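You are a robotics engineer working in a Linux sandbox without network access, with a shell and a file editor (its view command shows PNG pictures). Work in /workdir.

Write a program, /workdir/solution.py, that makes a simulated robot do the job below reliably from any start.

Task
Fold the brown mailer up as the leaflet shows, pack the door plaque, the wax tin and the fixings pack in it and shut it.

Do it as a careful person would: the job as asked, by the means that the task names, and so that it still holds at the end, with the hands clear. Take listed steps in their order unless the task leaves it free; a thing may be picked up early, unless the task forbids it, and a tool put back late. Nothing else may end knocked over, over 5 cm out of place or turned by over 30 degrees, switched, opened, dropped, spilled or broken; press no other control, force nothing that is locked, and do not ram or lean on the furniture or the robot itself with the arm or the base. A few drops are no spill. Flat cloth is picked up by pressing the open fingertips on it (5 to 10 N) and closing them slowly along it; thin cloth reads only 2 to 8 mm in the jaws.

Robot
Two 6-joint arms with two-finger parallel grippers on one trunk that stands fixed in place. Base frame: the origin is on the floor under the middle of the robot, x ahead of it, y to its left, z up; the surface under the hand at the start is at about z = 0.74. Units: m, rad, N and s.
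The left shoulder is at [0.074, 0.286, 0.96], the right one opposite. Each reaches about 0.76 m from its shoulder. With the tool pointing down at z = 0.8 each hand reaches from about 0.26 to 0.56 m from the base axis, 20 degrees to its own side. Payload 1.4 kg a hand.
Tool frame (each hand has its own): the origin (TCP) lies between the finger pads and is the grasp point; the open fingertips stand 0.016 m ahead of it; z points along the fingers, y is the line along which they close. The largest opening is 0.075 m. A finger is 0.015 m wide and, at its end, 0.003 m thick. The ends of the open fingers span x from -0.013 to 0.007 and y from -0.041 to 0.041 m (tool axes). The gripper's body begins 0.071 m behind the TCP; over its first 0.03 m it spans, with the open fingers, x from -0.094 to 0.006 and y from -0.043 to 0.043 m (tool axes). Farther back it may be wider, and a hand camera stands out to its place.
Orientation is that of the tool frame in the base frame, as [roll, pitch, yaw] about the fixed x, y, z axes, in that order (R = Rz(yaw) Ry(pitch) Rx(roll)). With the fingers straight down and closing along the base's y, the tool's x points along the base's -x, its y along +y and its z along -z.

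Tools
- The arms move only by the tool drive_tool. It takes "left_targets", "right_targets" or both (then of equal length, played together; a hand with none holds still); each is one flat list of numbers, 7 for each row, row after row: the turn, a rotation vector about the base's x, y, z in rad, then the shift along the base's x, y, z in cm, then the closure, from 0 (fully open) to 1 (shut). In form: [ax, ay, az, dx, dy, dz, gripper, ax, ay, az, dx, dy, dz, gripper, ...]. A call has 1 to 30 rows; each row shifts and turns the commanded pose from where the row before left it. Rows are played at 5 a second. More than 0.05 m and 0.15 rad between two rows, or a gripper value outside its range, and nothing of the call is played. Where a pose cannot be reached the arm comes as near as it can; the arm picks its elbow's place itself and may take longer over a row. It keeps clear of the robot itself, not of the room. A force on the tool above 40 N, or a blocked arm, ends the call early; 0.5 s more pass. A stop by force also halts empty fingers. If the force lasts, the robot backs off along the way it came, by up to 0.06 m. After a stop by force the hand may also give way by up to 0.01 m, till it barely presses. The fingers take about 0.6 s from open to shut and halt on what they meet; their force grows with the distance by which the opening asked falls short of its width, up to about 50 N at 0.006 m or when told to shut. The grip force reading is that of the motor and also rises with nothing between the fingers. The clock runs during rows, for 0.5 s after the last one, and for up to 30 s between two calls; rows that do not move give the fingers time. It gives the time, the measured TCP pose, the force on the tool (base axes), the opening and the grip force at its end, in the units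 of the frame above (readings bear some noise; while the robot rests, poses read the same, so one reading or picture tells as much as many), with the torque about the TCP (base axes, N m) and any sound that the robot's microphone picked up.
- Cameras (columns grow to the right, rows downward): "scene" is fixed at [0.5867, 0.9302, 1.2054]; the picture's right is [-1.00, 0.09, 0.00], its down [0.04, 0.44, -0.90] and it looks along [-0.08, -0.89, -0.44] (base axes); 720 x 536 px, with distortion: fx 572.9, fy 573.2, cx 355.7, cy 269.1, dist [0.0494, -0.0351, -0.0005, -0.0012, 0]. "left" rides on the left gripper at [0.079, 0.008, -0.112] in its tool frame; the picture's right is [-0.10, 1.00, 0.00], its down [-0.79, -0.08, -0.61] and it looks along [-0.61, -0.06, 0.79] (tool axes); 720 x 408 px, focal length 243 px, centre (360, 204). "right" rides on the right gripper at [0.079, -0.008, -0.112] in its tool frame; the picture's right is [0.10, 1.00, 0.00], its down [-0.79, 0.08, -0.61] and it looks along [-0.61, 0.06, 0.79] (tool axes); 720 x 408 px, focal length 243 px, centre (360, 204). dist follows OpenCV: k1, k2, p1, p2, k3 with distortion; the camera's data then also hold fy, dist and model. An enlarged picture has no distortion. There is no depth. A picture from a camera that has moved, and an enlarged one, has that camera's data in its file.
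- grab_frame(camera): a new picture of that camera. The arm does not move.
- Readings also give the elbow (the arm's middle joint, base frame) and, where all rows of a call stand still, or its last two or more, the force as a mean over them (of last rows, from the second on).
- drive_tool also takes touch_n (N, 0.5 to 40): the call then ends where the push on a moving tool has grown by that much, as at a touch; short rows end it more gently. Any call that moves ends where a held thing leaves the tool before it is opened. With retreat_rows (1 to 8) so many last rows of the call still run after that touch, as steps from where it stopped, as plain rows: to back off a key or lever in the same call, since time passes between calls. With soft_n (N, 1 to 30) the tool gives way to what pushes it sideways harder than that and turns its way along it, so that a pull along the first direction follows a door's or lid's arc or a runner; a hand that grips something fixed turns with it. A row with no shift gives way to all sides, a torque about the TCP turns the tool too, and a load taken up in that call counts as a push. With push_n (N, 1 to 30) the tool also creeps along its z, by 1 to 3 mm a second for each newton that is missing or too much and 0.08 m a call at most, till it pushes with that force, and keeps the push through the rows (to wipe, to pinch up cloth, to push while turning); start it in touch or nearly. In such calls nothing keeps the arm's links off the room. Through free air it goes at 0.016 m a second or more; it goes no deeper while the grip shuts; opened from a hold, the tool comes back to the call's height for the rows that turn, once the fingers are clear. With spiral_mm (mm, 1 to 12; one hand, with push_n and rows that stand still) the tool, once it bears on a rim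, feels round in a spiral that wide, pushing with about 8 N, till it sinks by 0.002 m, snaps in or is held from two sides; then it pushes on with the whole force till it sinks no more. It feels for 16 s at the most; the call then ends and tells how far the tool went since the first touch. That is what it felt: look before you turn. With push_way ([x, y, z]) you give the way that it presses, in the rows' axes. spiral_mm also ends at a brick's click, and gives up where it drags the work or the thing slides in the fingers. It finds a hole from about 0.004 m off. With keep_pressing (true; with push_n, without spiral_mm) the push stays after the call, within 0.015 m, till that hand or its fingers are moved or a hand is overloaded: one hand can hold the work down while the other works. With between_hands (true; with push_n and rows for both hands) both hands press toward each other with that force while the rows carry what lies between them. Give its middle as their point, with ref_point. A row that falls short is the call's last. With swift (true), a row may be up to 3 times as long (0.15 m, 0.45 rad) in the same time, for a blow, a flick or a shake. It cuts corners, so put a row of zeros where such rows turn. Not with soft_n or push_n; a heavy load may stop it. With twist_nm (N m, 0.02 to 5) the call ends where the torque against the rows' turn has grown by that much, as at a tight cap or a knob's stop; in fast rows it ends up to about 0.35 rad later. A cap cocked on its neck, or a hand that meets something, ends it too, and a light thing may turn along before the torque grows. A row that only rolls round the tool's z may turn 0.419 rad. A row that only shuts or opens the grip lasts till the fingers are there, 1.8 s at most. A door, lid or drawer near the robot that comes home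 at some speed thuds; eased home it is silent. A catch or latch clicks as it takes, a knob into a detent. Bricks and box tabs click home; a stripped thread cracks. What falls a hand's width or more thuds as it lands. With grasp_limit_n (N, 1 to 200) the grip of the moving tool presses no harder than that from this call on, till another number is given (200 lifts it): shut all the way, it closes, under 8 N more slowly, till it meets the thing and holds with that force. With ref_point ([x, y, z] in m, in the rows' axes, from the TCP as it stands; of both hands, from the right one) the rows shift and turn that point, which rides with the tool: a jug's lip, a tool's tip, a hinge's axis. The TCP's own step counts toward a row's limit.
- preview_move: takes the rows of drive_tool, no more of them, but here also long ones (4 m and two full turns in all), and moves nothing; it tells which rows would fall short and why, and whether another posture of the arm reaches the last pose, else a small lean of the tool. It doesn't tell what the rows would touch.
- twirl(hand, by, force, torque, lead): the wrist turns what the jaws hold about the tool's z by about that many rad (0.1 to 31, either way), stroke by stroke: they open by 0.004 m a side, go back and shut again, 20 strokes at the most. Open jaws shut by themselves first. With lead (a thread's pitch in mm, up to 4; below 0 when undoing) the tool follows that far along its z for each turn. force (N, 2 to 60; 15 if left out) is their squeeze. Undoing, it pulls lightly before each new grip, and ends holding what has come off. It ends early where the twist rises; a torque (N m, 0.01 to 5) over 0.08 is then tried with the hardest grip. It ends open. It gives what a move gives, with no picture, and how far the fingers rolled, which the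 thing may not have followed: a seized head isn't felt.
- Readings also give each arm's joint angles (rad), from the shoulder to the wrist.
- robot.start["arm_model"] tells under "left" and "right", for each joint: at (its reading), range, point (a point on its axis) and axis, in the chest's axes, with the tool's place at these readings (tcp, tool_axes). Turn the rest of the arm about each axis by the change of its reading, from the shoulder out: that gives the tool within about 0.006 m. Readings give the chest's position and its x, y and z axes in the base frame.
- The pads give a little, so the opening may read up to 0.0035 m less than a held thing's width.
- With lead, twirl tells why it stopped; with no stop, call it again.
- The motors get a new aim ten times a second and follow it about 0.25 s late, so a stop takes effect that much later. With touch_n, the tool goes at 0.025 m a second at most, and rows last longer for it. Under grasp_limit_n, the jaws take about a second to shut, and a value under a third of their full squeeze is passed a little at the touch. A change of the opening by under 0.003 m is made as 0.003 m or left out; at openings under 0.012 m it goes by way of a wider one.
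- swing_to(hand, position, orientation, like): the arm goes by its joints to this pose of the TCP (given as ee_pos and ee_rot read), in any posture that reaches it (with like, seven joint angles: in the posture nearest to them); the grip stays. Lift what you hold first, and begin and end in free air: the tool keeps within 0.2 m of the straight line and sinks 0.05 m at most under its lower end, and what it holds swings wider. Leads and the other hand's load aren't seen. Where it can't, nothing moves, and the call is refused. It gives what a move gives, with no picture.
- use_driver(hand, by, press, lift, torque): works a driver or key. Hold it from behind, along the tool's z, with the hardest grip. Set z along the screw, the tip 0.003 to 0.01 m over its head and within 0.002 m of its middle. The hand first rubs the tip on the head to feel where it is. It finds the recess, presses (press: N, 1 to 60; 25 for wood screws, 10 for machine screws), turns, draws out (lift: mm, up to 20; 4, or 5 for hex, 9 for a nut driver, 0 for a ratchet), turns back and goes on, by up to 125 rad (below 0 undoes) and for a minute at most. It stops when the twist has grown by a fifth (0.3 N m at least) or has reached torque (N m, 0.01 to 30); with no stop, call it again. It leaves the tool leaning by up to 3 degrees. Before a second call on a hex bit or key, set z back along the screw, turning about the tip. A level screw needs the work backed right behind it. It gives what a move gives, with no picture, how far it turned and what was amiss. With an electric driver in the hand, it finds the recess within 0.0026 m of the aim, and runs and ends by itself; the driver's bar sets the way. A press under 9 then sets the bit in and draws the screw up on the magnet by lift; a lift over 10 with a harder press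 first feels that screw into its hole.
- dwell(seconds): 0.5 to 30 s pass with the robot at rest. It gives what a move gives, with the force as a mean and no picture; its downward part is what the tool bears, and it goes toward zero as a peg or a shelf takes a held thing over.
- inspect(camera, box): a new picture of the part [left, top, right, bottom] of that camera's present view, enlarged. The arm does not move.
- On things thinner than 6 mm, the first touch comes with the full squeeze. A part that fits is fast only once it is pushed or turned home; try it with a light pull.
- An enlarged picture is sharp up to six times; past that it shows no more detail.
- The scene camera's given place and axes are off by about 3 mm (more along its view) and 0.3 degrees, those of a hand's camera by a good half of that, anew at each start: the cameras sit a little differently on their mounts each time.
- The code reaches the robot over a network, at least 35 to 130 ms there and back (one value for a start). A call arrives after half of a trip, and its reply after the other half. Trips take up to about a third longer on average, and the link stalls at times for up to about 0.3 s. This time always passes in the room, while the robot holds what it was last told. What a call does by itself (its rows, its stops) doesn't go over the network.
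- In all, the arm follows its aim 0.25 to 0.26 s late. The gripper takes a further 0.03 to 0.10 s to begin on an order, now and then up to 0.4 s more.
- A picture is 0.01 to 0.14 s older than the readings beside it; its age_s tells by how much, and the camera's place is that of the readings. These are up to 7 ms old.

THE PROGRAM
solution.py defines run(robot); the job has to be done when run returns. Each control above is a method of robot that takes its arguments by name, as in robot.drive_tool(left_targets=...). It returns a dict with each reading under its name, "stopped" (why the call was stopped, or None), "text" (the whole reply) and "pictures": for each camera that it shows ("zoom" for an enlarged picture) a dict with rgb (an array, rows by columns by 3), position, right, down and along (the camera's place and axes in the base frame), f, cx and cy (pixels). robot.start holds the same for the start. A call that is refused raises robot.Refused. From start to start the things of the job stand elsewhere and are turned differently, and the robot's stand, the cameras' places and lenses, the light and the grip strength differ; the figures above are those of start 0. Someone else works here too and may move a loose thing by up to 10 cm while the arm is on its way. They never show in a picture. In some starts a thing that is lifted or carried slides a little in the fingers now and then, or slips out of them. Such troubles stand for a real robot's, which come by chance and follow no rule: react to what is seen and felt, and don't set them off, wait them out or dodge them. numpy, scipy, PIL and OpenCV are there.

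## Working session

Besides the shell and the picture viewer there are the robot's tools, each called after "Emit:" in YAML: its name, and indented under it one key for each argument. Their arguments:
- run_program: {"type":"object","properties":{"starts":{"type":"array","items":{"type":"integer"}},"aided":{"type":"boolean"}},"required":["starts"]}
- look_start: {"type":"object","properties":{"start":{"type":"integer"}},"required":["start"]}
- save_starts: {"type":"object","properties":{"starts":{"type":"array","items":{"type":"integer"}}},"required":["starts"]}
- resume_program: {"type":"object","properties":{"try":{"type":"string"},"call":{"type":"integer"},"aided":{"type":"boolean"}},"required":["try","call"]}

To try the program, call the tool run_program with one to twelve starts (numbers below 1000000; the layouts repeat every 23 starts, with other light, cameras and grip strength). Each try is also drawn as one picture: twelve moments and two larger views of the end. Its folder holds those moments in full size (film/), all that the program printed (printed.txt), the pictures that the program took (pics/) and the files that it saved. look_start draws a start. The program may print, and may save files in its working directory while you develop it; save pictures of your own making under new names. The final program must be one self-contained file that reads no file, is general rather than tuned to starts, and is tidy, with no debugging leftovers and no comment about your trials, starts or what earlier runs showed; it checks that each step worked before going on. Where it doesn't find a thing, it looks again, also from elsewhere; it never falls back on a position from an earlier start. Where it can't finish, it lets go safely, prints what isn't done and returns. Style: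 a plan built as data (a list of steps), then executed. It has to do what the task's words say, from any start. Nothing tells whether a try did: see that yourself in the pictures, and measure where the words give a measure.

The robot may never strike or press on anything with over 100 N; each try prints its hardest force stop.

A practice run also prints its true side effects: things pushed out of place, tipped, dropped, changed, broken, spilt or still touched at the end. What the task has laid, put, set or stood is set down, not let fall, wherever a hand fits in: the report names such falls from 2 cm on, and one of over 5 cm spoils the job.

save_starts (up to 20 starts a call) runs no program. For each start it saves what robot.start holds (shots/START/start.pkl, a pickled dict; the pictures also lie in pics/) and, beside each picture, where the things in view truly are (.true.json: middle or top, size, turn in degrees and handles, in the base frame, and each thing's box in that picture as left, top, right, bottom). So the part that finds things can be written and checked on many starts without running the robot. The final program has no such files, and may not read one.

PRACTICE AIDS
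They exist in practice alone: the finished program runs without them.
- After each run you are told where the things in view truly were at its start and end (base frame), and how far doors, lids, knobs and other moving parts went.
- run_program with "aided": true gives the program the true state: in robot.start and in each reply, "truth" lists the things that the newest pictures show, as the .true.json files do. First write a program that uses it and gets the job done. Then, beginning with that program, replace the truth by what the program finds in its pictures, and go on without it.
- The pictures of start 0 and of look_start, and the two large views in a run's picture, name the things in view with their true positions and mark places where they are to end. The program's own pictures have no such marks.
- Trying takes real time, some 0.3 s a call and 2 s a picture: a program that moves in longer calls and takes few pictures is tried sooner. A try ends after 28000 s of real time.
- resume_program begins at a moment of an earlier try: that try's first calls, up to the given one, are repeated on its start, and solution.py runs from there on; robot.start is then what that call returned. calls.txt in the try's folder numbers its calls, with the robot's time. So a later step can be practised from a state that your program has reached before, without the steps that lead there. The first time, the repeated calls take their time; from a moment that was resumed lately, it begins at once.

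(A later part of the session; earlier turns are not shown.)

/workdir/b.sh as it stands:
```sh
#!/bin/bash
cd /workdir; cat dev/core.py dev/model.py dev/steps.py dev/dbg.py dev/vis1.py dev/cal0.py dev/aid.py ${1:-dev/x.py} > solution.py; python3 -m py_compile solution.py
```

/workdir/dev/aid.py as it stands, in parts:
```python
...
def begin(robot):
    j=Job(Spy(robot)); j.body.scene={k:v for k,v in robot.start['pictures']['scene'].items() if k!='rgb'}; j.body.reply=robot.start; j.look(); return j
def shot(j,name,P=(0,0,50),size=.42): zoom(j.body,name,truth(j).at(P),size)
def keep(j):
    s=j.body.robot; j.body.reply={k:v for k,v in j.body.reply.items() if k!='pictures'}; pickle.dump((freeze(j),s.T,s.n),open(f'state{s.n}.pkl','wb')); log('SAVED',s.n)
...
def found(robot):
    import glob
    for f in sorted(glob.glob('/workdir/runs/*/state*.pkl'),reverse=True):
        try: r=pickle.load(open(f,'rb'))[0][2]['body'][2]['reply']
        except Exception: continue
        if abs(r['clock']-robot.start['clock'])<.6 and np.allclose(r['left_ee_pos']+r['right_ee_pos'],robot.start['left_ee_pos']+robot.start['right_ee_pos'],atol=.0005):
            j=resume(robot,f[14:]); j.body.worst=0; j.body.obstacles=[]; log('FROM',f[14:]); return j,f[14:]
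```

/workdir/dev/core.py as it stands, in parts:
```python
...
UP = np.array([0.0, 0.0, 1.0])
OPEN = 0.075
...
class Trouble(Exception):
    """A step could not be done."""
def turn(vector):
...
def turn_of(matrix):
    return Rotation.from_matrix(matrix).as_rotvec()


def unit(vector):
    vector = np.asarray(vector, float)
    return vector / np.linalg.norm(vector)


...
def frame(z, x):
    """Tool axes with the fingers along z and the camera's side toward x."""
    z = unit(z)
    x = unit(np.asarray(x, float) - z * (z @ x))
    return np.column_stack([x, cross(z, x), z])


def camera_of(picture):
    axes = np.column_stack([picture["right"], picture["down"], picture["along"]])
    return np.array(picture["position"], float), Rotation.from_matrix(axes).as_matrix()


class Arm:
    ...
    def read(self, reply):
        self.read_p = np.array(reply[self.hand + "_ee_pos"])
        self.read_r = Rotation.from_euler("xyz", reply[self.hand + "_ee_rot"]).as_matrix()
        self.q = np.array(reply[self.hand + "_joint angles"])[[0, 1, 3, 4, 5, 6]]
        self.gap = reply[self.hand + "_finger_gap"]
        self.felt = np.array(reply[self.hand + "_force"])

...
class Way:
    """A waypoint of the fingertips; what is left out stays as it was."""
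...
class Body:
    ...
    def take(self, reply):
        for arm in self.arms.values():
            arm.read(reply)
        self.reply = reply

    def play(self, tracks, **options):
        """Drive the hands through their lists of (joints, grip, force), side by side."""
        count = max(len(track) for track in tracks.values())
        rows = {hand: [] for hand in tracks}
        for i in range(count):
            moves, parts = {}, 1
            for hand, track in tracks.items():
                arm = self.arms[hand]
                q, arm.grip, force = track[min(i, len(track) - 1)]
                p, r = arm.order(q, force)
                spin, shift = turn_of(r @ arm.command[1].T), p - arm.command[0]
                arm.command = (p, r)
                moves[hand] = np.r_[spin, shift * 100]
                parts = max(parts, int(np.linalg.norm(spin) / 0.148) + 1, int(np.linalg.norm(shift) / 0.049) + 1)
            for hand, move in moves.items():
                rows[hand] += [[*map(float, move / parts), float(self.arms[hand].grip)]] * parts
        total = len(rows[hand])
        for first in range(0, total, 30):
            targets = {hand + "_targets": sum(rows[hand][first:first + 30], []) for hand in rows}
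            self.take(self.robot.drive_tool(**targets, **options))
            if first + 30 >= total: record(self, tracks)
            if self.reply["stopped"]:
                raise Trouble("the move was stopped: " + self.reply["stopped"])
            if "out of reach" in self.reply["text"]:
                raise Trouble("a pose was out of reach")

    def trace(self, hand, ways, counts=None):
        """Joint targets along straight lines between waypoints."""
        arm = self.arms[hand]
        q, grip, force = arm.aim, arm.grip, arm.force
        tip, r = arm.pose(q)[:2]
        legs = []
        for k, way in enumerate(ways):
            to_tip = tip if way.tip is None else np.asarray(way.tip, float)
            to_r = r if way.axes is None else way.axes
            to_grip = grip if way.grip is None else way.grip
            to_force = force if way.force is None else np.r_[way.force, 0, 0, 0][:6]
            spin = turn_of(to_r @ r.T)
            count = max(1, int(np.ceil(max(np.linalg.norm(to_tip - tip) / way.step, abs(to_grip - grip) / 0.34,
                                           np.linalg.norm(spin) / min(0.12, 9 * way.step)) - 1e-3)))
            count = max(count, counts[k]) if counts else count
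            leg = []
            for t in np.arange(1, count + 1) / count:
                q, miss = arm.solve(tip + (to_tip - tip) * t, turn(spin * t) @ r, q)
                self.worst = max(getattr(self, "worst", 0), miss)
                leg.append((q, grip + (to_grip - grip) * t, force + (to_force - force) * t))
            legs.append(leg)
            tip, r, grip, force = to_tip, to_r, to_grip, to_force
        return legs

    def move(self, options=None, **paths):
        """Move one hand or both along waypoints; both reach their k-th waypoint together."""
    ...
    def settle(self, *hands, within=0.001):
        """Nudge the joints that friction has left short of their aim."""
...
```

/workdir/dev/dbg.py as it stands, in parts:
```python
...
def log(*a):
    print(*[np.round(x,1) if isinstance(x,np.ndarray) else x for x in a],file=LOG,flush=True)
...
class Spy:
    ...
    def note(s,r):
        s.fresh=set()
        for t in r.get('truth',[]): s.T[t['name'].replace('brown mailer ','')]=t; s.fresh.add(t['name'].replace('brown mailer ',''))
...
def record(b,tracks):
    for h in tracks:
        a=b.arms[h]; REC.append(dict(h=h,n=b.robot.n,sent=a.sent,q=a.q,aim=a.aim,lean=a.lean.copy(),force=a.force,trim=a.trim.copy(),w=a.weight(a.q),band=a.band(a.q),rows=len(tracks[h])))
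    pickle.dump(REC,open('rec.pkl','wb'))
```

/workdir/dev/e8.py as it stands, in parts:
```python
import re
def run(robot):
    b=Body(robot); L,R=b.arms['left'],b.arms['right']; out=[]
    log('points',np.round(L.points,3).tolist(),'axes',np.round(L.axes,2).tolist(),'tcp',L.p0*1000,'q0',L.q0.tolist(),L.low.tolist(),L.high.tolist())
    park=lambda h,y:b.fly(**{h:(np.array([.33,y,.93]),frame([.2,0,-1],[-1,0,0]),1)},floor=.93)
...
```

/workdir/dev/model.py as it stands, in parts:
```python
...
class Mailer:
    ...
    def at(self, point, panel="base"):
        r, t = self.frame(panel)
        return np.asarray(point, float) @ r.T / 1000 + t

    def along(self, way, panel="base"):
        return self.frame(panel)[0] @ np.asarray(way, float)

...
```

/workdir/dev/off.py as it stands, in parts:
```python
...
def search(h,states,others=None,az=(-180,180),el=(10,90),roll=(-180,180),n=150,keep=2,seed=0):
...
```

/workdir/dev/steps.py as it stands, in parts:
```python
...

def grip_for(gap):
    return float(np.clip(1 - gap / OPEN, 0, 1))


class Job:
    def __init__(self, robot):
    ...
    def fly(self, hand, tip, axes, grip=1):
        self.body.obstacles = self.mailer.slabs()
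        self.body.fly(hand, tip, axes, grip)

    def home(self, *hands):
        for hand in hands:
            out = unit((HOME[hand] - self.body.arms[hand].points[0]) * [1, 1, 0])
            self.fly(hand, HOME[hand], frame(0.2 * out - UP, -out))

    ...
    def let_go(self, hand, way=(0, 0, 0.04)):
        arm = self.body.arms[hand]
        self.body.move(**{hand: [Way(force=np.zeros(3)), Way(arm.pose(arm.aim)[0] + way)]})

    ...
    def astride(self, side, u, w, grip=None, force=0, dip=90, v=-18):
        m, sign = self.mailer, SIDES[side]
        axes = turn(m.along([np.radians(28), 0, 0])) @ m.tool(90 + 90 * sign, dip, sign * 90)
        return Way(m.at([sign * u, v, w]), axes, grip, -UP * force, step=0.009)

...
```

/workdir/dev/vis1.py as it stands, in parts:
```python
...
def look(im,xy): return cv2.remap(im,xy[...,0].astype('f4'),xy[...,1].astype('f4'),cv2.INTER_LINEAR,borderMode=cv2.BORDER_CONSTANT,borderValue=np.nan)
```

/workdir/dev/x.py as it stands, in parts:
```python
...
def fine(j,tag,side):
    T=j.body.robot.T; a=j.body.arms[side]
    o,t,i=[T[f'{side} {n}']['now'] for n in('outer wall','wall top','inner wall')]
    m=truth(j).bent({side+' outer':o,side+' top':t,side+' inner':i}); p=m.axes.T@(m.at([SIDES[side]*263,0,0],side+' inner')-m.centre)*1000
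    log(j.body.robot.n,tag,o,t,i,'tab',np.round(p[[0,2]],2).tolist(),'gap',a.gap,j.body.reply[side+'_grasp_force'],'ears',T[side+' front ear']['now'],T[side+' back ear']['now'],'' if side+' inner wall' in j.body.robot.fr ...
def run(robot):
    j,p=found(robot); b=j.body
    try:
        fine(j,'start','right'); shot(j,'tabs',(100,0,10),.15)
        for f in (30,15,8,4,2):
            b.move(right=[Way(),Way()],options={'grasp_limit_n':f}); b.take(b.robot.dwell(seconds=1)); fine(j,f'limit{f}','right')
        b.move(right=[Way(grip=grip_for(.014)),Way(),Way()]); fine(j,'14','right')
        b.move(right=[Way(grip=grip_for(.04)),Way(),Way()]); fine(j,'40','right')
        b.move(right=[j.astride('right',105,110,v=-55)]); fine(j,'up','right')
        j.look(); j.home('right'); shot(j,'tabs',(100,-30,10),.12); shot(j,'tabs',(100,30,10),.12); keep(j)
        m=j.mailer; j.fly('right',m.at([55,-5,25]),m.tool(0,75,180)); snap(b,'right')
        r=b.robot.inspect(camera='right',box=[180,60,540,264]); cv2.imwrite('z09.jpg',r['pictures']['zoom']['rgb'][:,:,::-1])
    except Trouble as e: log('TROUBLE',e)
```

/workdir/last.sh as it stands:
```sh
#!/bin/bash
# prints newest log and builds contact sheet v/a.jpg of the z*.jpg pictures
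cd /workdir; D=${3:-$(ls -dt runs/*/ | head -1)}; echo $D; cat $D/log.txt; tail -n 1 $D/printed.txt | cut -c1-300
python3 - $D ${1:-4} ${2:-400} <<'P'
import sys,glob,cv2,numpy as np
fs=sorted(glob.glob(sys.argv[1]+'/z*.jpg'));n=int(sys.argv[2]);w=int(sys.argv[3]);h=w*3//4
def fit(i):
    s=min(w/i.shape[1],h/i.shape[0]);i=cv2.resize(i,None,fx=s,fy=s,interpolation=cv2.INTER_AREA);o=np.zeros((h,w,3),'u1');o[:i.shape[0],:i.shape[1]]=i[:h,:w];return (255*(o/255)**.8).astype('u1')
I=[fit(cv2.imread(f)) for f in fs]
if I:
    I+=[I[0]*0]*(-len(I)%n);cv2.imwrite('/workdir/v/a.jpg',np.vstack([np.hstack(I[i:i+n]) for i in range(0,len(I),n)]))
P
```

```bash
cd /workdir && ./last.sh 2 700
```

```text
runs/064_start20/
FROM 062_start20/state323.pkl
323 start 89.9 70.1 110.0 tab [102.04, 0.46] gap 0.0084 57.2 ears 89.6 89.6 STALE
326 limit30 90.0 70.1 110.0 tab [102.04, 0.45] gap 0.0086 30.5 ears 89.6 89.6 
328 limit15 90.0 70.0 110.0 tab [101.92, 0.46] gap 0.0089 18.6 ears 89.6 89.6 
330 limit8 90.0 70.0 110.0 tab [101.92, 0.46] gap 0.0092 7.0 ears 89.6 89.6 
332 limit4 90.0 70.0 110.0 tab [101.92, 0.46] gap 0.0092 6.8 ears 89.6 89.6 
334 limit2 90.0 70.0 110.0 tab [101.92, 0.46] gap 0.0092 6.3 ears 89.6 89.6 
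335 14 89.9 69.4 109.5 tab [100.51, 0.56] gap 0.0143 0.1 ears 89.6 89.6 
336 40 89.9 69.3 109.4 tab [100.25, 0.57] gap 0.0402 0.0 ears 89.6 89.6 
337 up 89.9 69.3 109.4 tab [100.25, 0.57] gap 0.0402 0.1 ears 89.6 89.6 
SAVED 341
   !#342 right hand out of reach, approached as far as the arm can: row 16 (row 16: the arm would meet the other arm; short by 0.016 m and 0.052 rad) ['right hand out of reach, approached as far as the arm can'] None
TROUBLE a pose was out of reach
```

View /workdir/v/a.jpg

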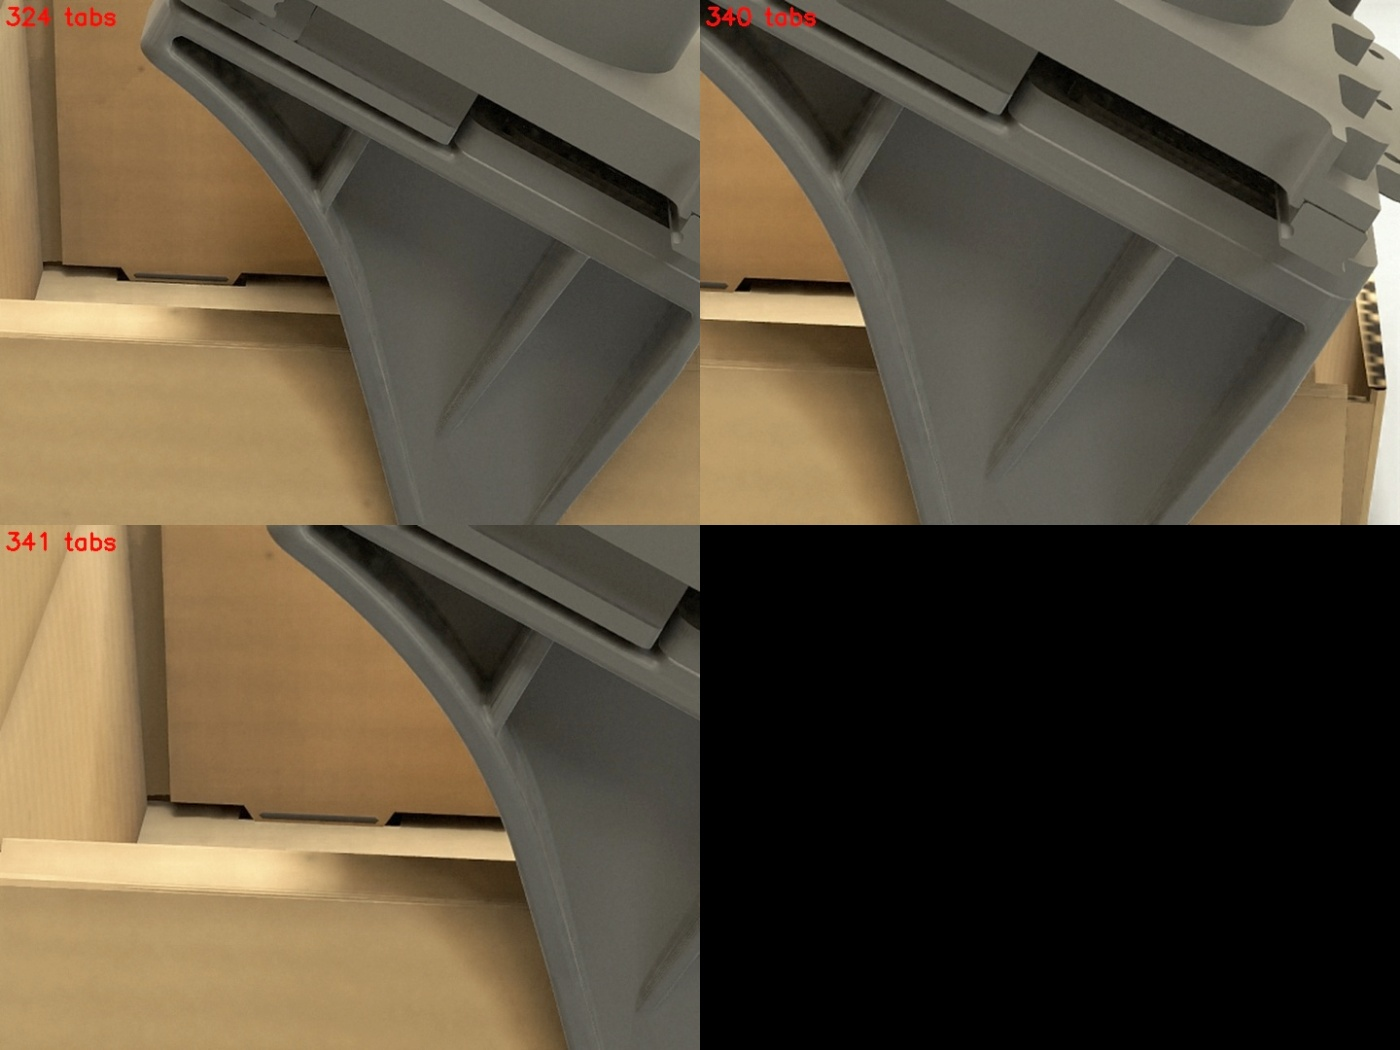

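```bash
cd /workdir && python3 - <<'P'
import cv2,numpy as np
a=cv2.imread('runs/064_start20/z01.jpg');b=cv2.imread('runs/064_start20/z03.jpg');print(a.shape,b.shape)
def crop(i,x0,y0,x1,y1):
    s=i.shape[1]/700; c=i[int(y0*s):int(y1*s),int(x0*s):int(x1*s)]; return cv2.resize((255*(c/255)**.6).astype('u1'),(1200,400),interpolation=cv2.INTER_CUBIC)
cv2.imwrite('v/a.jpg',np.vstack([crop(a,40,235,280,315),crop(b,140,240,440,340)]))
P
ls runs/064_start20/pics | head
```

```text
(540, 720, 3) (540, 720, 3)
378_zoom.json
378_zoom.png
394_zoom.json
394_zoom.png
395_zoom.json
395_zoom.png
```

View /workdir/v/a.jpg

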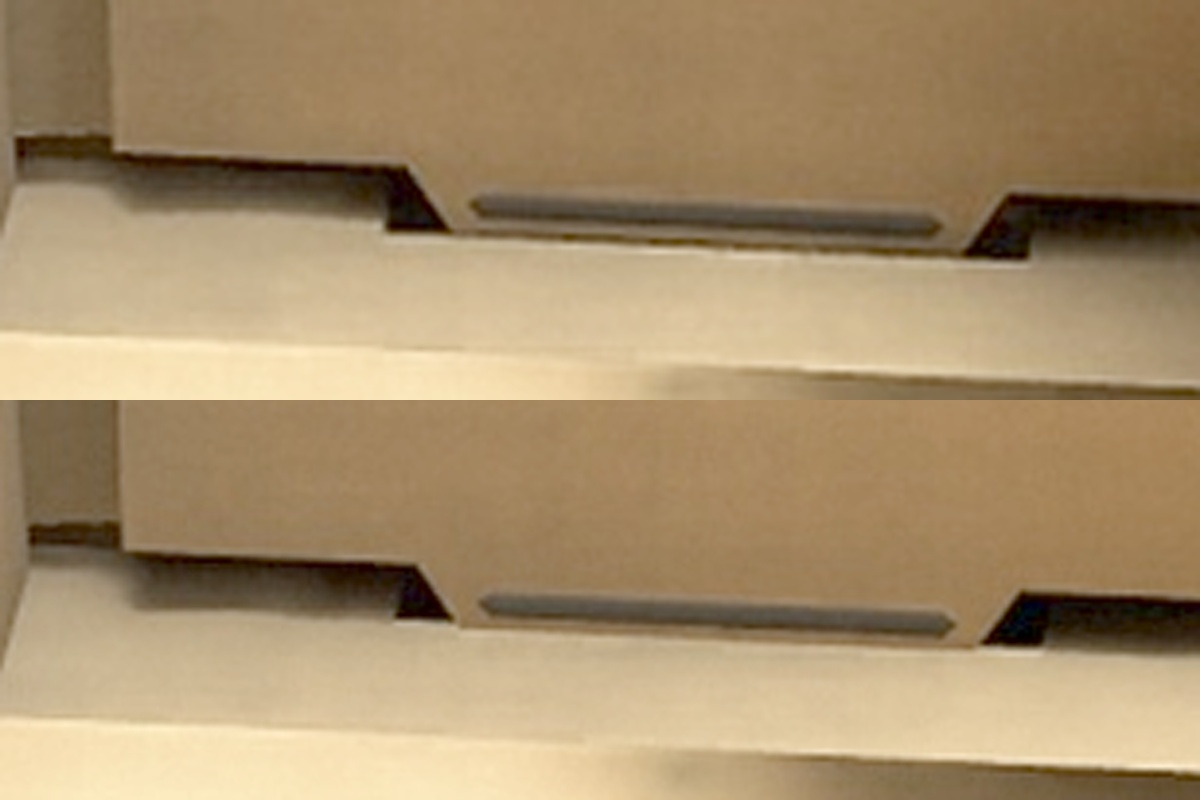

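```bash
cd /workdir && python3 - <<'P'
s=open('dev/x.py').read()
i=s.index('def run(robot):')
s=s[:i]+'''def run(robot):
    j,p=found(robot); b=j.body
    try:
        j.look(); m=j.mailer; R=turn(m.along([np.radians(18),0,0]))@frame(-UP,m.along([1,0,0]))
        j.fly('right',m.at([102,-15,92]),R); b.settle('right'); j.note('above','right')
        for f in (0,3,7,12,18,25,32):
            b.move(right=[Way(m.at([102,-15,76]),force=-UP*f,step=.005),Way(),Way()]); fine(j,f'press{f}','right'); j.note('','right')
        shot(j,'press',(100,0,50),.2)
        j.let_go('right'); fine(j,'off','right'); shot(j,'tabs',(100,30,10),.12); keep(j)
    except Trouble as e: log('TROUBLE',e)
'''
open('dev/x.py','w').write(s)
P
./b.sh
```

```text
(no output)
```

Emit:
resume_program:
  try: "064_start20"
  call: 341
  aided: true

```text
start 20: the program ran to its end; ended at 692 s after 16 calls; force stops 0; side effects: mailer left side is still touched; mailer left inner is still touched; picture: runs/065_start20/film.png
truly, at the start (base frame, m): brown mailer middle [0.36, 0.133, 0.741], turned -57.0 degrees; door plaque middle [0.31, -0.181, 0.765], turned -156.0 degrees; brown mailer inside top [0.363, 0.135, 0.743], turned -57.0 degrees; wax tin middle [0.338, -0.256, 0.765], turned -159.0 degrees; fixings pack middle [0.367, -0.33, 0.765], turned -164.0 degrees; order board middle [0.338, -0.256, 0.748], turned -159.0 degrees; brown mailer front wall middle [0.273, 0.077, 0.741], turned to 0.0 degrees (shut 90.0, open 0.0); brown mailer right front ear middle [0.348, -0.036, 0.741], turned to -0.0 degrees (shut 90.0, open 0.0); brown mailer left front ear middle [0.201, 0.19, 0.741], turned to -0.0 degrees (shut 90.0, open 0.0); brown mailer right outer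 wall middle [0.439, 0.011, 0.741], turned to 0.0 degrees (shut 90.0, open 0.0); brown mailer right inner wall middle [0.482, -0.055, 0.741], turned to 0.0 degrees (shut 90.0, open 0.0); brown mailer right wall top middle [0.461, -0.022, 0.741], turned to 0.0 degrees (shut 90.0, open 0.0); brown mailer left outer wall middle [0.28, 0.254, 0.741], turned to 0.0 degrees (shut 90.0, open 0.0); brown mailer back wall middle [0.446, 0.189, 0.741], turned to -0.0 degrees (shut 90.0, open 0.0); brown mailer left wall top middle [0.258, 0.288, 0.741], turned to 0.0 degrees (shut 90.0, open 0.0); brown mailer right back ear middle [0.519, 0.075, 0.741], turned to 0.0 degrees (shut 90.0, open 0.0)
truly, at the end (base frame, m): brown mailer middle [0.393, 0.149, 0.741], turned -90.0 degrees; door plaque middle [0.31, -0.181, 0.765], turned -156.0 degrees; brown mailer left front ear middle [0.353, 0.254, 0.779], turned to 89.7 degrees (shut 90.0, open 0.0); brown mailer left inner wall middle [0.392, 0.251, 0.781], turned to 112.8 degrees (shut 90.0, open 0.0); brown mailer left outer wall middle [0.392, 0.257, 0.778], turned to 90.1 degrees (shut 90.0, open 0.0); brown mailer left wall top middle [0.392, 0.254, 0.816], turned to 67.2 degrees (shut 90.0, open 0.0); brown mailer right wall top middle [0.393, 0.044, 0.816], turned to 69.6 degrees (shut 90.0, open 0.0); brown mailer left back ear middle [0.431, 0.254, 0.779], turned to 89.7 degrees (shut 90.0, open 0.0); brown mailer right inner wall middle [0.393, 0.048, 0.781], turned to 108.6 degrees (shut 90.0, open 0.0); brown mailer right front ear middle [0.354, 0.044, 0.779], turned to 89.6 degrees (shut 90.0, open 0.0); brown mailer right outer wall middle [0.393, 0.041, 0.778], turned to 89.8 degrees (shut 90.0, open 0.0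); brown mailer right lid wing middle [0.468, 0.025, 0.88], turned to 0.0 degrees (shut 90.0, open 0.0); brown mailer right back ear middle [0.432, 0.044, 0.779], turned to 89.6 degrees (shut 90.0, open 0.0); brown mailer front wall middle [0.323, 0.149, 0.778], turned to 85.5 degrees (shut 90.0, open 0.0); brown mailer lid middle [0.467, 0.15, 0.879], turned to 1.9 degrees (shut 90.0, open 0.0); brown mailer left lid wing middle [0.466, 0.274, 0.88], turned to 0.0 degrees (shut 90.0, open 0.0)
truly, parts that move: brown mailer front wall turns from 90 (shut) to 0 (open) degrees: 0 at the start, 0 to 85.7 on the way, 85.5 at the end; brown mailer right front ear turns from 90 (shut) to 0 (open) degrees: -0 at the start, -0 to 89.6 on the way, 89.6 at the end; brown mailer left front ear turns from 90 (shut) to 0 (open) degrees: -0 at the start, -0 to 89.7 on the way, 89.7 at the end; brown mailer right outer wall turns from 90 (shut) to 0 (open) degrees: 0 at the start, 0 to 90 on the way, 89.8 at the end; brown mailer right inner wall turns from 90 (shut) to 0 (open) degrees: 0 at the start, 0 to 110 on the way, 108.6 at the end; brown mailer right wall top turns from 90 (shut) to 0 (open) degrees: 0 at the start, 0 to 70.1 on the way, 69.6 at the end; brown mailer left outer wall turns from 90 (shut) to 0 (open) degrees: 0 at the start, 0 to 90.1 on the way, 90.1 at the end; brown mailer back wall turns from 90 (shut) to 0 (open) degrees: -0 at the start, -0 to 85.7 on the way, 85.7 at the end
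```

```bash
cd /workdir && ./last.sh 2 600
```

```text
runs/065_start20/
FROM 064_start20/state341.pkl
#347 t681 above R[103,-16,92] e[1,1,0] F[-1,0,-1] | front=86 back=86 RFE=90 RBE=90 RO=90 RT=69 RI=109 LFE=90 LBE=90 LO=90 LT=67 LI=113 | 393,149,-89.7  
348 press0 89.9 69.4 109.0 tab [99.85, 0.57] gap 0.0011 0.0 ears 89.6 89.6 
#348 t683  R[104,-17,77] e[2,0,1] F[0,-1,2] gap1.1/0N | front=86 back=86 RFE=90 RBE=90 RO=90 RT=69 RI=109 LFE=90 LBE=90 LO=90 LT=67 LI=113 | 393,149,-89.7  
349 press3 89.9 69.6 108.7 tab [99.71, 0.55] gap 0.0008 0.1 ears 89.6 89.6 
#349 t684  R[103,-17,76] e[1,-1,0] F[0,-1,7] | front=86 back=86 RFE=90 RBE=90 RO=90 RT=70 RI=109 LFE=90 LBE=90 LO=90 LT=67 LI=113 | 393,149,-89.7  
350 press7 89.8 69.7 108.6 tab [99.71, 0.56] gap 0.0008 0.0 ears 89.6 89.6 
#350 t685  R[103,-18,75] e[1,-1,-1] F[0,-1,10] | front=86 back=86 RFE=90 RBE=90 RO=90 RT=70 RI=109 LFE=90 LBE=90 LO=90 LT=67 LI=113 | 393,149,-89.7  
351 press12 89.8 69.8 108.5 tab [99.71, 0.55] gap 0.0008 0.1 ears 89.6 89.6 
#351 t686  R[103,-18,75] e[1,-2,-1] F[-2,0,16] | front=86 back=86 RFE=90 RBE=90 RO=90 RT=70 RI=108 LFE=90 LBE=90 LO=90 LT=67 LI=113 | 393,149,-89.7  
352 press18 89.8 69.9 108.4 tab [99.7, 0.53] gap 0.0005 0.0 ears 89.6 89.6 
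#352 t687  R[103,-19,74] e[1,-3,-2] F[0,0,19] | front=86 back=86 RFE=90 RBE=90 RO=90 RT=70 RI=108 LFE=90 LBE=90 LO=90 LT=67 LI=113 | 392,149,-89.7  
353 press25 89.8 70.0 108.3 tab [99.7, 0.52] gap 0.0003 0.0 ears 89.6 89.6 
#353 t689  R[105,-20,71] e[3,-5,-5] F[0,-1,26] | front=86 back=86 RFE=90 RBE=90 RO=90 RT=70 RI=108 LFE=90 LBE=90 LO=90 LT=67 LI=113 | 392,149,-89.7  
354 press32 89.8 70.1 108.1 tab [99.56, 0.52] gap 0.0003 0.0 ears 89.6 89.6 
#354 t690  R[106,-22,65] e[4,-7,-11] F[-1,0,31] | front=86 back=86 RFE=90 RBE=90 RO=90 RT=70 RI=108 LFE=90 LBE=90 LO=90 LT=67 LI=113 | 392,149,-89.7  
356 off 89.8 69.6 108.6 tab [99.59, 0.57] gap 0.0008 0.0 ears 89.6 89.6 
SAVED 357
```

View /workdir/v/a.jpg

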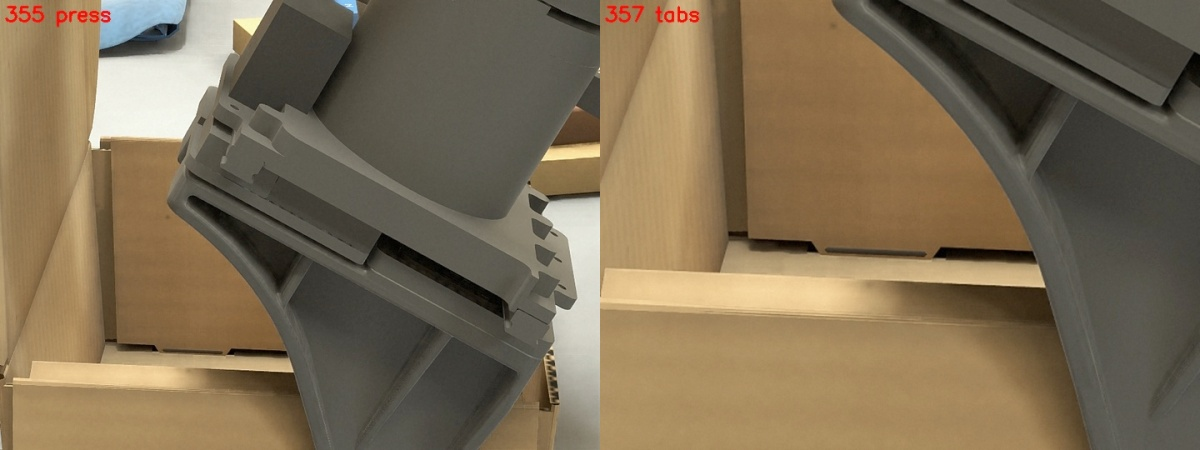

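```bash
cd /workdir && python3 - <<'P'
s=open('dev/x.py').read()
i=s.index('def run(robot):')
s=s[:i]+'''def run(robot):
    j,p=found(robot); b=j.body; h='left'
    try:
        b.move(left=[j.astride(h,95,24,grip_for(.032),2)],options={'grasp_limit_n':200}); fine(j,'32',h)
        for g in (28,24,21,18,15,12,9,6):
            b.move(left=[j.astride(h,110-max(g,10)/2,24,grip_for(g/1000),2),Way(),Way()]); fine(j,f'g{g}',h)
            if g<16: b.take(b.robot.dwell(seconds=3)); fine(j,f'  w',h)
        b.move(left=[Way(grip=grip_for(.012)),Way(),Way()]); fine(j,'12',h)
        b.take(b.robot.dwell(seconds=3)); fine(j,f'  w',h)
        b.move(left=[Way(grip=grip_for(.03)),Way(),Way()]); fine(j,'30',h)
        b.take(b.robot.dwell(seconds=10)); fine(j,f'  w',h)
    except Trouble as e: log('TROUBLE',e)
'''
open('dev/x.py','w').write(s)
P
./b.sh
```

```text
(no output)
```

Emit:
resume_program:
  try: "059_start20"
  call: 286
  aided: true

```text
start 20: the program ran to its end; ended at 589 s after 3 calls; force stops 0; side effects: mailer front is still touched; mailer left side is still touched; mailer left inner is still touched; picture: runs/066_start20/film.png
truly, at the start (base frame, m): brown mailer middle [0.36, 0.133, 0.741], turned -57.0 degrees; door plaque middle [0.31, -0.181, 0.765], turned -156.0 degrees; brown mailer inside top [0.363, 0.135, 0.743], turned -57.0 degrees; wax tin middle [0.338, -0.256, 0.765], turned -159.0 degrees; fixings pack middle [0.367, -0.33, 0.765], turned -164.0 degrees; order board middle [0.338, -0.256, 0.748], turned -159.0 degrees; brown mailer front wall middle [0.273, 0.077, 0.741], turned to 0.0 degrees (shut 90.0, open 0.0); brown mailer right front ear middle [0.348, -0.036, 0.741], turned to -0.0 degrees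 (shut 90.0, open 0.0); brown mailer left front ear middle [0.201, 0.19, 0.741], turned to -0.0 degrees (shut 90.0, open 0.0); brown mailer right outer wall middle [0.439, 0.011, 0.741], turned to 0.0 degrees (shut 90.0, open 0.0); brown mailer right inner wall middle [0.482, -0.055, 0.741], turned to 0.0 degrees (shut 90.0, open 0.0); brown mailer right wall top middle [0.461, -0.022, 0.741], turned to 0.0 degrees (shut 90.0, open 0.0); brown mailer left outer wall middle [0.28, 0.254, 0.741], turned to 0.0 degrees (shut 90.0, open 0.0); brown mailer back wall middle [0.446, 0.189, 0.741], turned to -0.0 degrees (shut 90.0, open 0.0); brown mailer left wall top middle [0.258, 0.288, 0.741], turned to 0.0 degrees (shut 90.0, open 0.0); brown mailer right back ear middle [0.519, 0.075, 0.741], turned to 0.0 degrees (shut 90.0, open 0.0)
truly, at the end (base frame, m): brown mailer middle [0.39, 0.149, 0.741], turned -90.0 degrees; door plaque middle [0.31, -0.181, 0.765], turned -156.0 degrees; brown mailer inside top [0.394, 0.149, 0.743], turned -90.0 degrees; fixings pack middle [0.367, -0.33, 0.765], turned -164.0 degrees; brown mailer left front ear middle [0.351, 0.253, 0.779], turned to 89.6 degrees (shut 90.0, open 0.0); brown mailer left inner wall middle [0.39, 0.241, 0.78], turned to 74.9 degrees (shut 90.0, open 0.0); brown mailer left outer wall middle [0.39, 0.257, 0.778], turned to 89.6 degrees (shut 90.0, open 0.0); brown mailer left wall top middle [0.39, 0.254, 0.815], turned to 89.7 degrees (shut 90.0, open 0.0); brown mailer front wall middle [0.321, 0.148, 0.778], turned to 86.0 degrees (shut 90.0, open 0.0); brown mailer left back ear middle [0.429, 0.254, 0.779], turned to 89.5 degrees (shut 90.0, open 0.0); brown mailer right front ear middle [0.352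, 0.039, 0.779], turned to 80.8 degrees (shut 90.0, open 0.0); brown mailer right outer wall middle [0.391, 0.011, 0.764], turned to 37.1 degrees (shut 90.0, open 0.0); brown mailer right back ear middle [0.431, 0.038, 0.779], turned to 79.7 degrees (shut 90.0, open 0.0); brown mailer back wall middle [0.46, 0.149, 0.778], turned to 85.2 degrees (shut 90.0, open 0.0); brown mailer left lid wing middle [0.465, 0.273, 0.88], turned to 0.0 degrees (shut 90.0, open 0.0); brown mailer right inner wall middle [0.391, -0.051, 0.813], turned to 1.1 degrees (shut 90.0, open 0.0)
truly, parts that move: brown mailer front wall turns from 90 (shut) to 0 (open) degrees: 0 at the start, 0 to 87.3 on the way, 86 at the end; brown mailer right front ear turns from 90 (shut) to 0 (open) degrees: -0 at the start, -0 to 131.7 on the way, 80.8 at the end; brown mailer left front ear turns from 90 (shut) to 0 (open) degrees: -0 at the start, -0 to 146.4 on the way, 89.6 at the end; brown mailer right outer wall turns from 90 (shut) to 0 (open) degrees: 0 at the start, 0 to 82.6 on the way, 37.1 at the end; brown mailer right inner wall turns from 90 (shut) to 0 (open) degrees: 0 at the start, 0 to 7.4 on the way, 1.1 at the end; brown mailer right wall top turns from 90 (shut) to 0 (open) degrees: 0 at the start, 0 to 0 on the way, 0 at the end; brown mailer left outer wall turns from 90 (shut) to 0 (open) degrees: 0 at the start, 0 to 90.3 on the way, 89.6 at the end; brown mailer back wall turns from 90 (shut) to 0 (open) degrees: -0 at the start, -0 to 89.5 on the way, 85.2 at the end
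```

```bash
cd /workdir && ./last.sh 2 600
```

```text
runs/066_start20/
FROM 059_start20/state286.pkl
287 32 90.1 93.2 64.1 tab [-72.64, 3.45] gap 0.0316 0.8 ears 89.7 89.7 
288 g28 90.0 93.9 68.6 tab [-79.02, 1.09] gap 0.0265 1.4 ears 89.6 89.6 
   !#289 stopped in row 3 (left hand): the held thing left the tool; the commanded pose is now the measured one [] stopped in row 3 (left hand): the held thing left the tool; the commanded pose is now the measured one
TROUBLE the move was stopped: stopped in row 3 (left hand): the held thing left the tool; the commanded pose is now the measured one
```

```bash
cd /workdir && python3 - <<'P'
s=open('dev/core.py').read()
i=s.index('    def play(self'); k=s.index('    def trace(self')
s=s[:i]+'''    def play(self, tracks, holding=False, **options):
        """Drive the hands through their lists of (joints, grip, force), side by side."""
        arms, orders = [self.arms[hand] for hand in tracks], []
        for i in range(max(len(track) for track in tracks.values())):
            steps = [track[min(i, len(track) - 1)] for track in tracks.values()]
            orders.append([(*arm.order(q, force), float(grip)) for arm, (q, grip, force) in zip(arms, steps)])
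        for _ in range(len(orders) + 6):
            rows, begun, last = [], [], [arm.command for arm in arms]
            for k, order in enumerate(orders):
                moves = np.array([np.r_[turn_of(r @ was[1].T), (p - was[0]) * 100] for (p, r, _), was in zip(order, last)])
                parts = int(max(np.linalg.norm(moves[:, :3], axis=1).max() / 0.148, np.linalg.norm(moves[:, 3:], axis=1).max() / 4.9)) + 1
                if rows and len(rows) + parts > 30:
                    break
                rows, begun, last = rows + [np.c_[moves / parts, [grip for _, _, grip in order]]] * parts, begun + [k] * parts, order
            targets = {hand + "_targets": np.array(rows)[:, i].ravel().tolist() for i, hand in enumerate(tracks)}
            self.take(self.robot.drive_tool(**targets, **options))
            stop, done = self.reply["stopped"], begun[-1] + 1
            for arm, (p, r, arm.grip) in zip(arms, last):
                arm.command = (arm.read_p, arm.read_r) if stop else (p, r)
            if stop and "left the tool" in stop and not holding:
                done = begun[int(re.search(r"\\d+", stop).group()) - 1]
            elif stop or "out of reach" in self.reply["text"]:
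                for arm in arms:
                    arm.aim, arm.force, arm.lean, arm.drift = arm.q.copy(), np.zeros(6), np.zeros(6), np.zeros(6)
                    arm.grip = 1.0 if arm.grip == 1 else grip_for(arm.gap)
                    arm.lost = True
                raise Trouble(stop or "a pose was out of reach")
            orders = orders[done:]
            if not orders:
                return record(self, tracks)
        raise Trouble("the move keeps being stopped")

'''+s[k:]
s=s.replace('import cv2\n','import re\n\nimport cv2\n',1)
s=s.replace('''def camera_of(picture):''','''def grip_for(gap):
    return float(np.clip(1 - gap / OPEN, 0, 1))


def camera_of(picture):''')
open('dev/core.py','w').write(s)
s=open('dev/steps.py').read()
s=s.replace('''def grip_for(gap):
    return float(np.clip(1 - gap / OPEN, 0, 1))


''','')
open('dev/steps.py','w').write(s)
P
./b.sh
```

```text
(no output)
```

Emit:
resume_program:
  try: "059_start20"
  call: 286
  aided: true

```text
start 20: the program ran to its end; ended at 629 s after 18 calls; force stops 0; side effects: mailer front is still touched; picture: runs/067_start20/film.png
truly, at the start (base frame, m): brown mailer middle [0.36, 0.133, 0.741], turned -57.0 degrees; door plaque middle [0.31, -0.181, 0.765], turned -156.0 degrees; brown mailer inside top [0.363, 0.135, 0.743], turned -57.0 degrees; wax tin middle [0.338, -0.256, 0.765], turned -159.0 degrees; fixings pack middle [0.367, -0.33, 0.765], turned -164.0 degrees; order board middle [0.338, -0.256, 0.748], turned -159.0 degrees; brown mailer front wall middle [0.273, 0.077, 0.741], turned to 0.0 degrees (shut 90.0, open 0.0); brown mailer right front ear middle [0.348, -0.036, 0.741], turned to -0.0 degrees (shut 90.0, open 0.0); brown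 mailer left front ear middle [0.201, 0.19, 0.741], turned to -0.0 degrees (shut 90.0, open 0.0); brown mailer right outer wall middle [0.439, 0.011, 0.741], turned to 0.0 degrees (shut 90.0, open 0.0); brown mailer right inner wall middle [0.482, -0.055, 0.741], turned to 0.0 degrees (shut 90.0, open 0.0); brown mailer right wall top middle [0.461, -0.022, 0.741], turned to 0.0 degrees (shut 90.0, open 0.0); brown mailer left outer wall middle [0.28, 0.254, 0.741], turned to 0.0 degrees (shut 90.0, open 0.0); brown mailer back wall middle [0.446, 0.189, 0.741], turned to -0.0 degrees (shut 90.0, open 0.0); brown mailer left wall top middle [0.258, 0.288, 0.741], turned to 0.0 degrees (shut 90.0, open 0.0); brown mailer right back ear middle [0.519, 0.075, 0.741], turned to 0.0 degrees (shut 90.0, open 0.0)
truly, at the end (base frame, m): brown mailer middle [0.39, 0.148, 0.741], turned -90.0 degrees; door plaque middle [0.31, -0.181, 0.765], turned -156.0 degrees; brown mailer inside top [0.394, 0.148, 0.743], turned -90.0 degrees; fixings pack middle [0.367, -0.33, 0.765], turned -164.0 degrees; brown mailer left front ear middle [0.351, 0.253, 0.779], turned to 89.6 degrees (shut 90.0, open 0.0); brown mailer left outer wall middle [0.39, 0.256, 0.778], turned to 89.9 degrees (shut 90.0, open 0.0); brown mailer left inner wall middle [0.39, 0.249, 0.781], turned to 109.2 degrees (shut 90.0, open 0.0); brown mailer left wall top middle [0.39, 0.253, 0.816], turned to 69.3 degrees (shut 90.0, open 0.0); brown mailer front wall middle [0.321, 0.148, 0.778], turned to 86.0 degrees (shut 90.0, open 0.0); brown mailer right front ear middle [0.351, 0.038, 0.779], turned to 80.7 degrees (shut 90.0, open 0.0); brown mailer left back ear middle [0.429, 0.253, 0.779], turned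 to 89.6 degrees (shut 90.0, open 0.0); brown mailer right outer wall middle [0.391, 0.011, 0.764], turned to 37.1 degrees (shut 90.0, open 0.0); brown mailer right back ear middle [0.431, 0.038, 0.779], turned to 79.7 degrees (shut 90.0, open 0.0); brown mailer right wall top middle [0.391, -0.021, 0.788], turned to 1.1 degrees (shut 90.0, open 0.0); brown mailer back wall middle [0.46, 0.148, 0.778], turned to 85.2 degrees (shut 90.0, open 0.0); brown mailer left lid wing middle [0.466, 0.273, 0.88], turned to 0.0 degrees (shut 90.0, open 0.0)
truly, parts that move: brown mailer front wall turns from 90 (shut) to 0 (open) degrees: 0 at the start, 0 to 86.1 on the way, 86 at the end; brown mailer right front ear turns from 90 (shut) to 0 (open) degrees: -0 at the start, -0 to 80.9 on the way, 80.7 at the end; brown mailer left front ear turns from 90 (shut) to 0 (open) degrees: -0 at the start, -0 to 90 on the way, 89.6 at the end; brown mailer right outer wall turns from 90 (shut) to 0 (open) degrees: 0 at the start, 0 to 37.2 on the way, 37.1 at the end; brown mailer right inner wall turns from 90 (shut) to 0 (open) degrees: 0 at the start, 0 to 1.1 on the way, 1.1 at the end; brown mailer right wall top turns from 90 (shut) to 0 (open) degrees: 0 at the start, 0 to 1.1 on the way, 1.1 at the end; brown mailer left outer wall turns from 90 (shut) to 0 (open) degrees: 0 at the start, 0 to 90.3 on the way, 89.9 at the end; brown mailer back wall turns from 90 (shut) to 0 (open) degrees: -0 at the start, -0 to 85.2 on the way, 85.2 at the end
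```

```bash
cd /workdir && ./last.sh 2 600
```

```text
runs/067_start20/
FROM 059_start20/state286.pkl
287 32 90.0 93.3 63.8 tab [-72.4, 3.6] gap 0.0321 0.7 ears 89.6 89.6 
288 g28 90.0 94.0 68.6 tab [-79.15, 1.04] gap 0.0262 1.6 ears 89.6 89.6 
289 g24 89.5 92.4 71.5 tab [-80.77, 0.99] gap 0.0248 8.7 ears 89.5 89.5 
290 g21 89.6 84.0 82.8 tab [-84.46, 0.96] gap 0.0216 7.1 ears 89.6 89.6 
291 g18 90.2 78.5 90.2 tab [-86.98, 0.85] gap 0.0194 14.6 ears 89.8 89.8 
292 g15 90.3 74.4 96.4 tab [-89.79, 0.82] gap 0.017 21.6 ears 90.0 90.0 
293   w 90.2 73.2 98.6 tab [-91.12, 0.8] gap 0.0162 11.4 ears 89.8 89.8 
   !#294 stopped in row 3 (left hand): the held thing left the tool; the commanded pose is now the measured one [] stopped in row 3 (left hand): the held thing left the tool; the commanded pose is now the measured one
295 g12 89.9 69.2 109.7 tab [-100.51, 0.58] gap 0.0119 0.0 ears 89.6 89.6 
296   w 89.9 69.2 109.7 tab [-100.51, 0.58] gap 0.0119 0.4 ears 89.6 89.6 
297 g9 90.0 69.8 110.2 tab [-101.92, 0.48] gap 0.0089 25.7 ears 89.6 89.6 
298   w 89.9 69.4 109.5 tab [-100.51, 0.56] gap 0.0127 0.1 ears 89.6 89.6 
299 g6 90.0 70.0 110.1 tab [-102.05, 0.46] gap 0.0086 39.2 ears 89.6 89.6 
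300   w 90.0 70.0 110.1 tab [-102.05, 0.46] gap 0.0086 39.1 ears 89.6 89.6 
301 12 89.9 69.3 109.6 tab [-100.51, 0.57] gap 0.0116 0.0 ears 89.6 89.6 
302   w 89.9 69.2 109.6 tab [-100.38, 0.58] gap 0.0116 0.2 ears 89.6 89.6 
303 30 89.9 69.3 109.6 tab [-100.51, 0.57] gap 0.0297 0.1 ears 89.6 89.6 
304   w 89.9 69.3 109.2 tab [-99.99, 0.58] gap 0.0297 0.0 ears 89.6 89.6 
```

```bash
cd /workdir && cat > dev/e10.py <<'P'
def near(j,h,P,size,name):
    b=j.body; pic=b.robot.grab_frame(camera=h)['pictures'][h]; c,C=camera_of(pic); d=(P-c)@C; x,y=d[:2]/d[2]*pic['f']+[pic['cx'],pic['cy']]; w=size/d[2]*pic['f']/2
    r=b.robot.inspect(camera=h,box=[int(x-w),int(y-w*.6),int(x+w),int(y+w*.6)]); cv2.imwrite(f'z{name}.jpg',r['pictures']['zoom']['rgb'][:,:,::-1])
def run(robot):
    j=begin(robot); b=j.body; m=j.mailer; j.home('right')
    for k,(P,z) in enumerate((((-101.5,35,0),.02),((-258,35,0),.02))):
        P=m.at(P); out=unit((P-b.arms['left'].points[0])*[1,1,0])
        R=frame(-UP-.25*out,-out); j.fly('left',P+out*.05+UP*z,R,0); b.move(left=[Way()]); near(j,'left',P,.075,k)
P
./b.sh dev/e10.py
```

```text
(no output)
```

Emit:
run_program:
  starts: [20]
  aided: true

```text
start 20: the program ran to its end; ended at 13 s after 12 calls; force stops 0; side effects: none; picture: runs/068_start20/film.png
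truly, at the start (base frame, m): brown mailer middle [0.36, 0.133, 0.741], turned -57.0 degrees; door plaque middle [0.31, -0.181, 0.765], turned -156.0 degrees; brown mailer inside top [0.363, 0.135, 0.743], turned -57.0 degrees; wax tin middle [0.338, -0.256, 0.765], turned -159.0 degrees; fixings pack middle [0.367, -0.33, 0.765], turned -164.0 degrees; order board middle [0.338, -0.256, 0.748], turned -159.0 degrees; brown mailer front wall middle [0.273, 0.077, 0.741], turned to 0.0 degrees (shut 90.0, open 0.0); brown mailer right front ear middle [0.348, -0.036, 0.741], turned to -0.0 degrees (shut 90.0, open 0.0); brown mailer left front ear middle [0.201, 0.19, 0.741], turned to -0.0 degrees (shut 90.0, open 0.0); brown mailer right outer wall middle [0.439, 0.011, 0.741], turned to 0.0 degrees (shut 90.0, open 0.0); brown mailer right inner wall middle [0.482, -0.055, 0.741], turned to 0.0 degrees (shut 90.0, open 0.0); brown mailer right wall top middle [0.461, -0.022, 0.741], turned to 0.0 degrees (shut 90.0, open 0.0); brown mailer left outer wall middle [0.28, 0.254, 0.741], turned to 0.0 degrees (shut 90.0, open 0.0); brown mailer back wall middle [0.446, 0.189, 0.741], turned to -0.0 degrees (shut 90.0, open 0.0); brown mailer left wall top middle [0.258, 0.288, 0.741], turned to 0.0 degrees (shut 90.0, open 0.0); brown mailer right back ear middle [0.519, 0.075, 0.741], turned to 0.0 degrees (shut 90.0, open 0.0)
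truly, at the end (base frame, m): brown mailer middle [0.36, 0.133, 0.741], turned -57.0 degrees; door plaque middle [0.31, -0.181, 0.765], turned -156.0 degrees; brown mailer inside top [0.363, 0.135, 0.743], turned -57.0 degrees; wax tin middle [0.338, -0.256, 0.765], turned -159.0 degrees; fixings pack middle [0.367, -0.33, 0.765], turned -164.0 degrees; brown mailer left inner wall middle [0.237, 0.321, 0.741], turned to 0.0 degrees (shut 90.0, open 0.0); brown mailer left wall top middle [0.258, 0.288, 0.741], turned to 0.0 degrees (shut 90.0, open 0.0); brown mailer left back ear middle [0.371, 0.302, 0.741], turned to 0.0 degrees (shut 90.0, open 0.0); brown mailer left outer wall middle [0.28, 0.254, 0.741], turned to 0.0 degrees (shut 90.0, open 0.0); brown mailer left lid wing middle [0.463, 0.349, 0.741], turned to 0.0 degrees (shut 90.0, open 0.0); brown mailer left front ear middle [0.201, 0.19, 0.741], turned to -0.0 degrees (shut 90.0, open 0.0); order board middle [0.338, -0.256, 0.748], turned -159.0 degrees; brown mailer back wall middle [0.446, 0.189, 0.741], turned to -0.0 degrees (shut 90.0, open 0.0); brown mailer lid middle [0.531, 0.245, 0.741], turned to 0.0 degrees (shut 90.0, open 0.0); brown mailer front wall middle [0.273, 0.077, 0.741], turned to 0.0 degrees (shut 90.0, open 0.0); brown mailer right front ear middle [0.348, -0.036, 0.741], turned to -0.0 degrees (shut 90.0, open 0.0)
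truly, parts that move: brown mailer front wall turns from 90 (shut) to 0 (open) degrees: 0 at the start, 0 to 0 on the way, 0 at the end; brown mailer right front ear turns from 90 (shut) to 0 (open) degrees: -0 at the start, -0 to -0 on the way, -0 at the end; brown mailer left front ear turns from 90 (shut) to 0 (open) degrees: -0 at the start, -0 to -0 on the way, -0 at the end; brown mailer right outer wall turns from 90 (shut) to 0 (open) degrees: 0 at the start, 0 to 0 on the way, 0 at the end; brown mailer right inner wall turns from 90 (shut) to 0 (open) degrees: 0 at the start, 0 to 0 on the way, 0 at the end; brown mailer right wall top turns from 90 (shut) to 0 (open) degrees: 0 at the start, 0 to 0 on the way, 0 at the end; brown mailer left outer wall turns from 90 (shut) to 0 (open) degrees: 0 at the start, 0 to 0 on the way, 0 at the end; brown mailer back wall turns from 90 (shut) to 0 (open) degrees: -0 at the start, -0 to -0 on the way, -0 at the end
```

```bash
cd /workdir && ./last.sh 2 720
```

```text
runs/068_start20/
```

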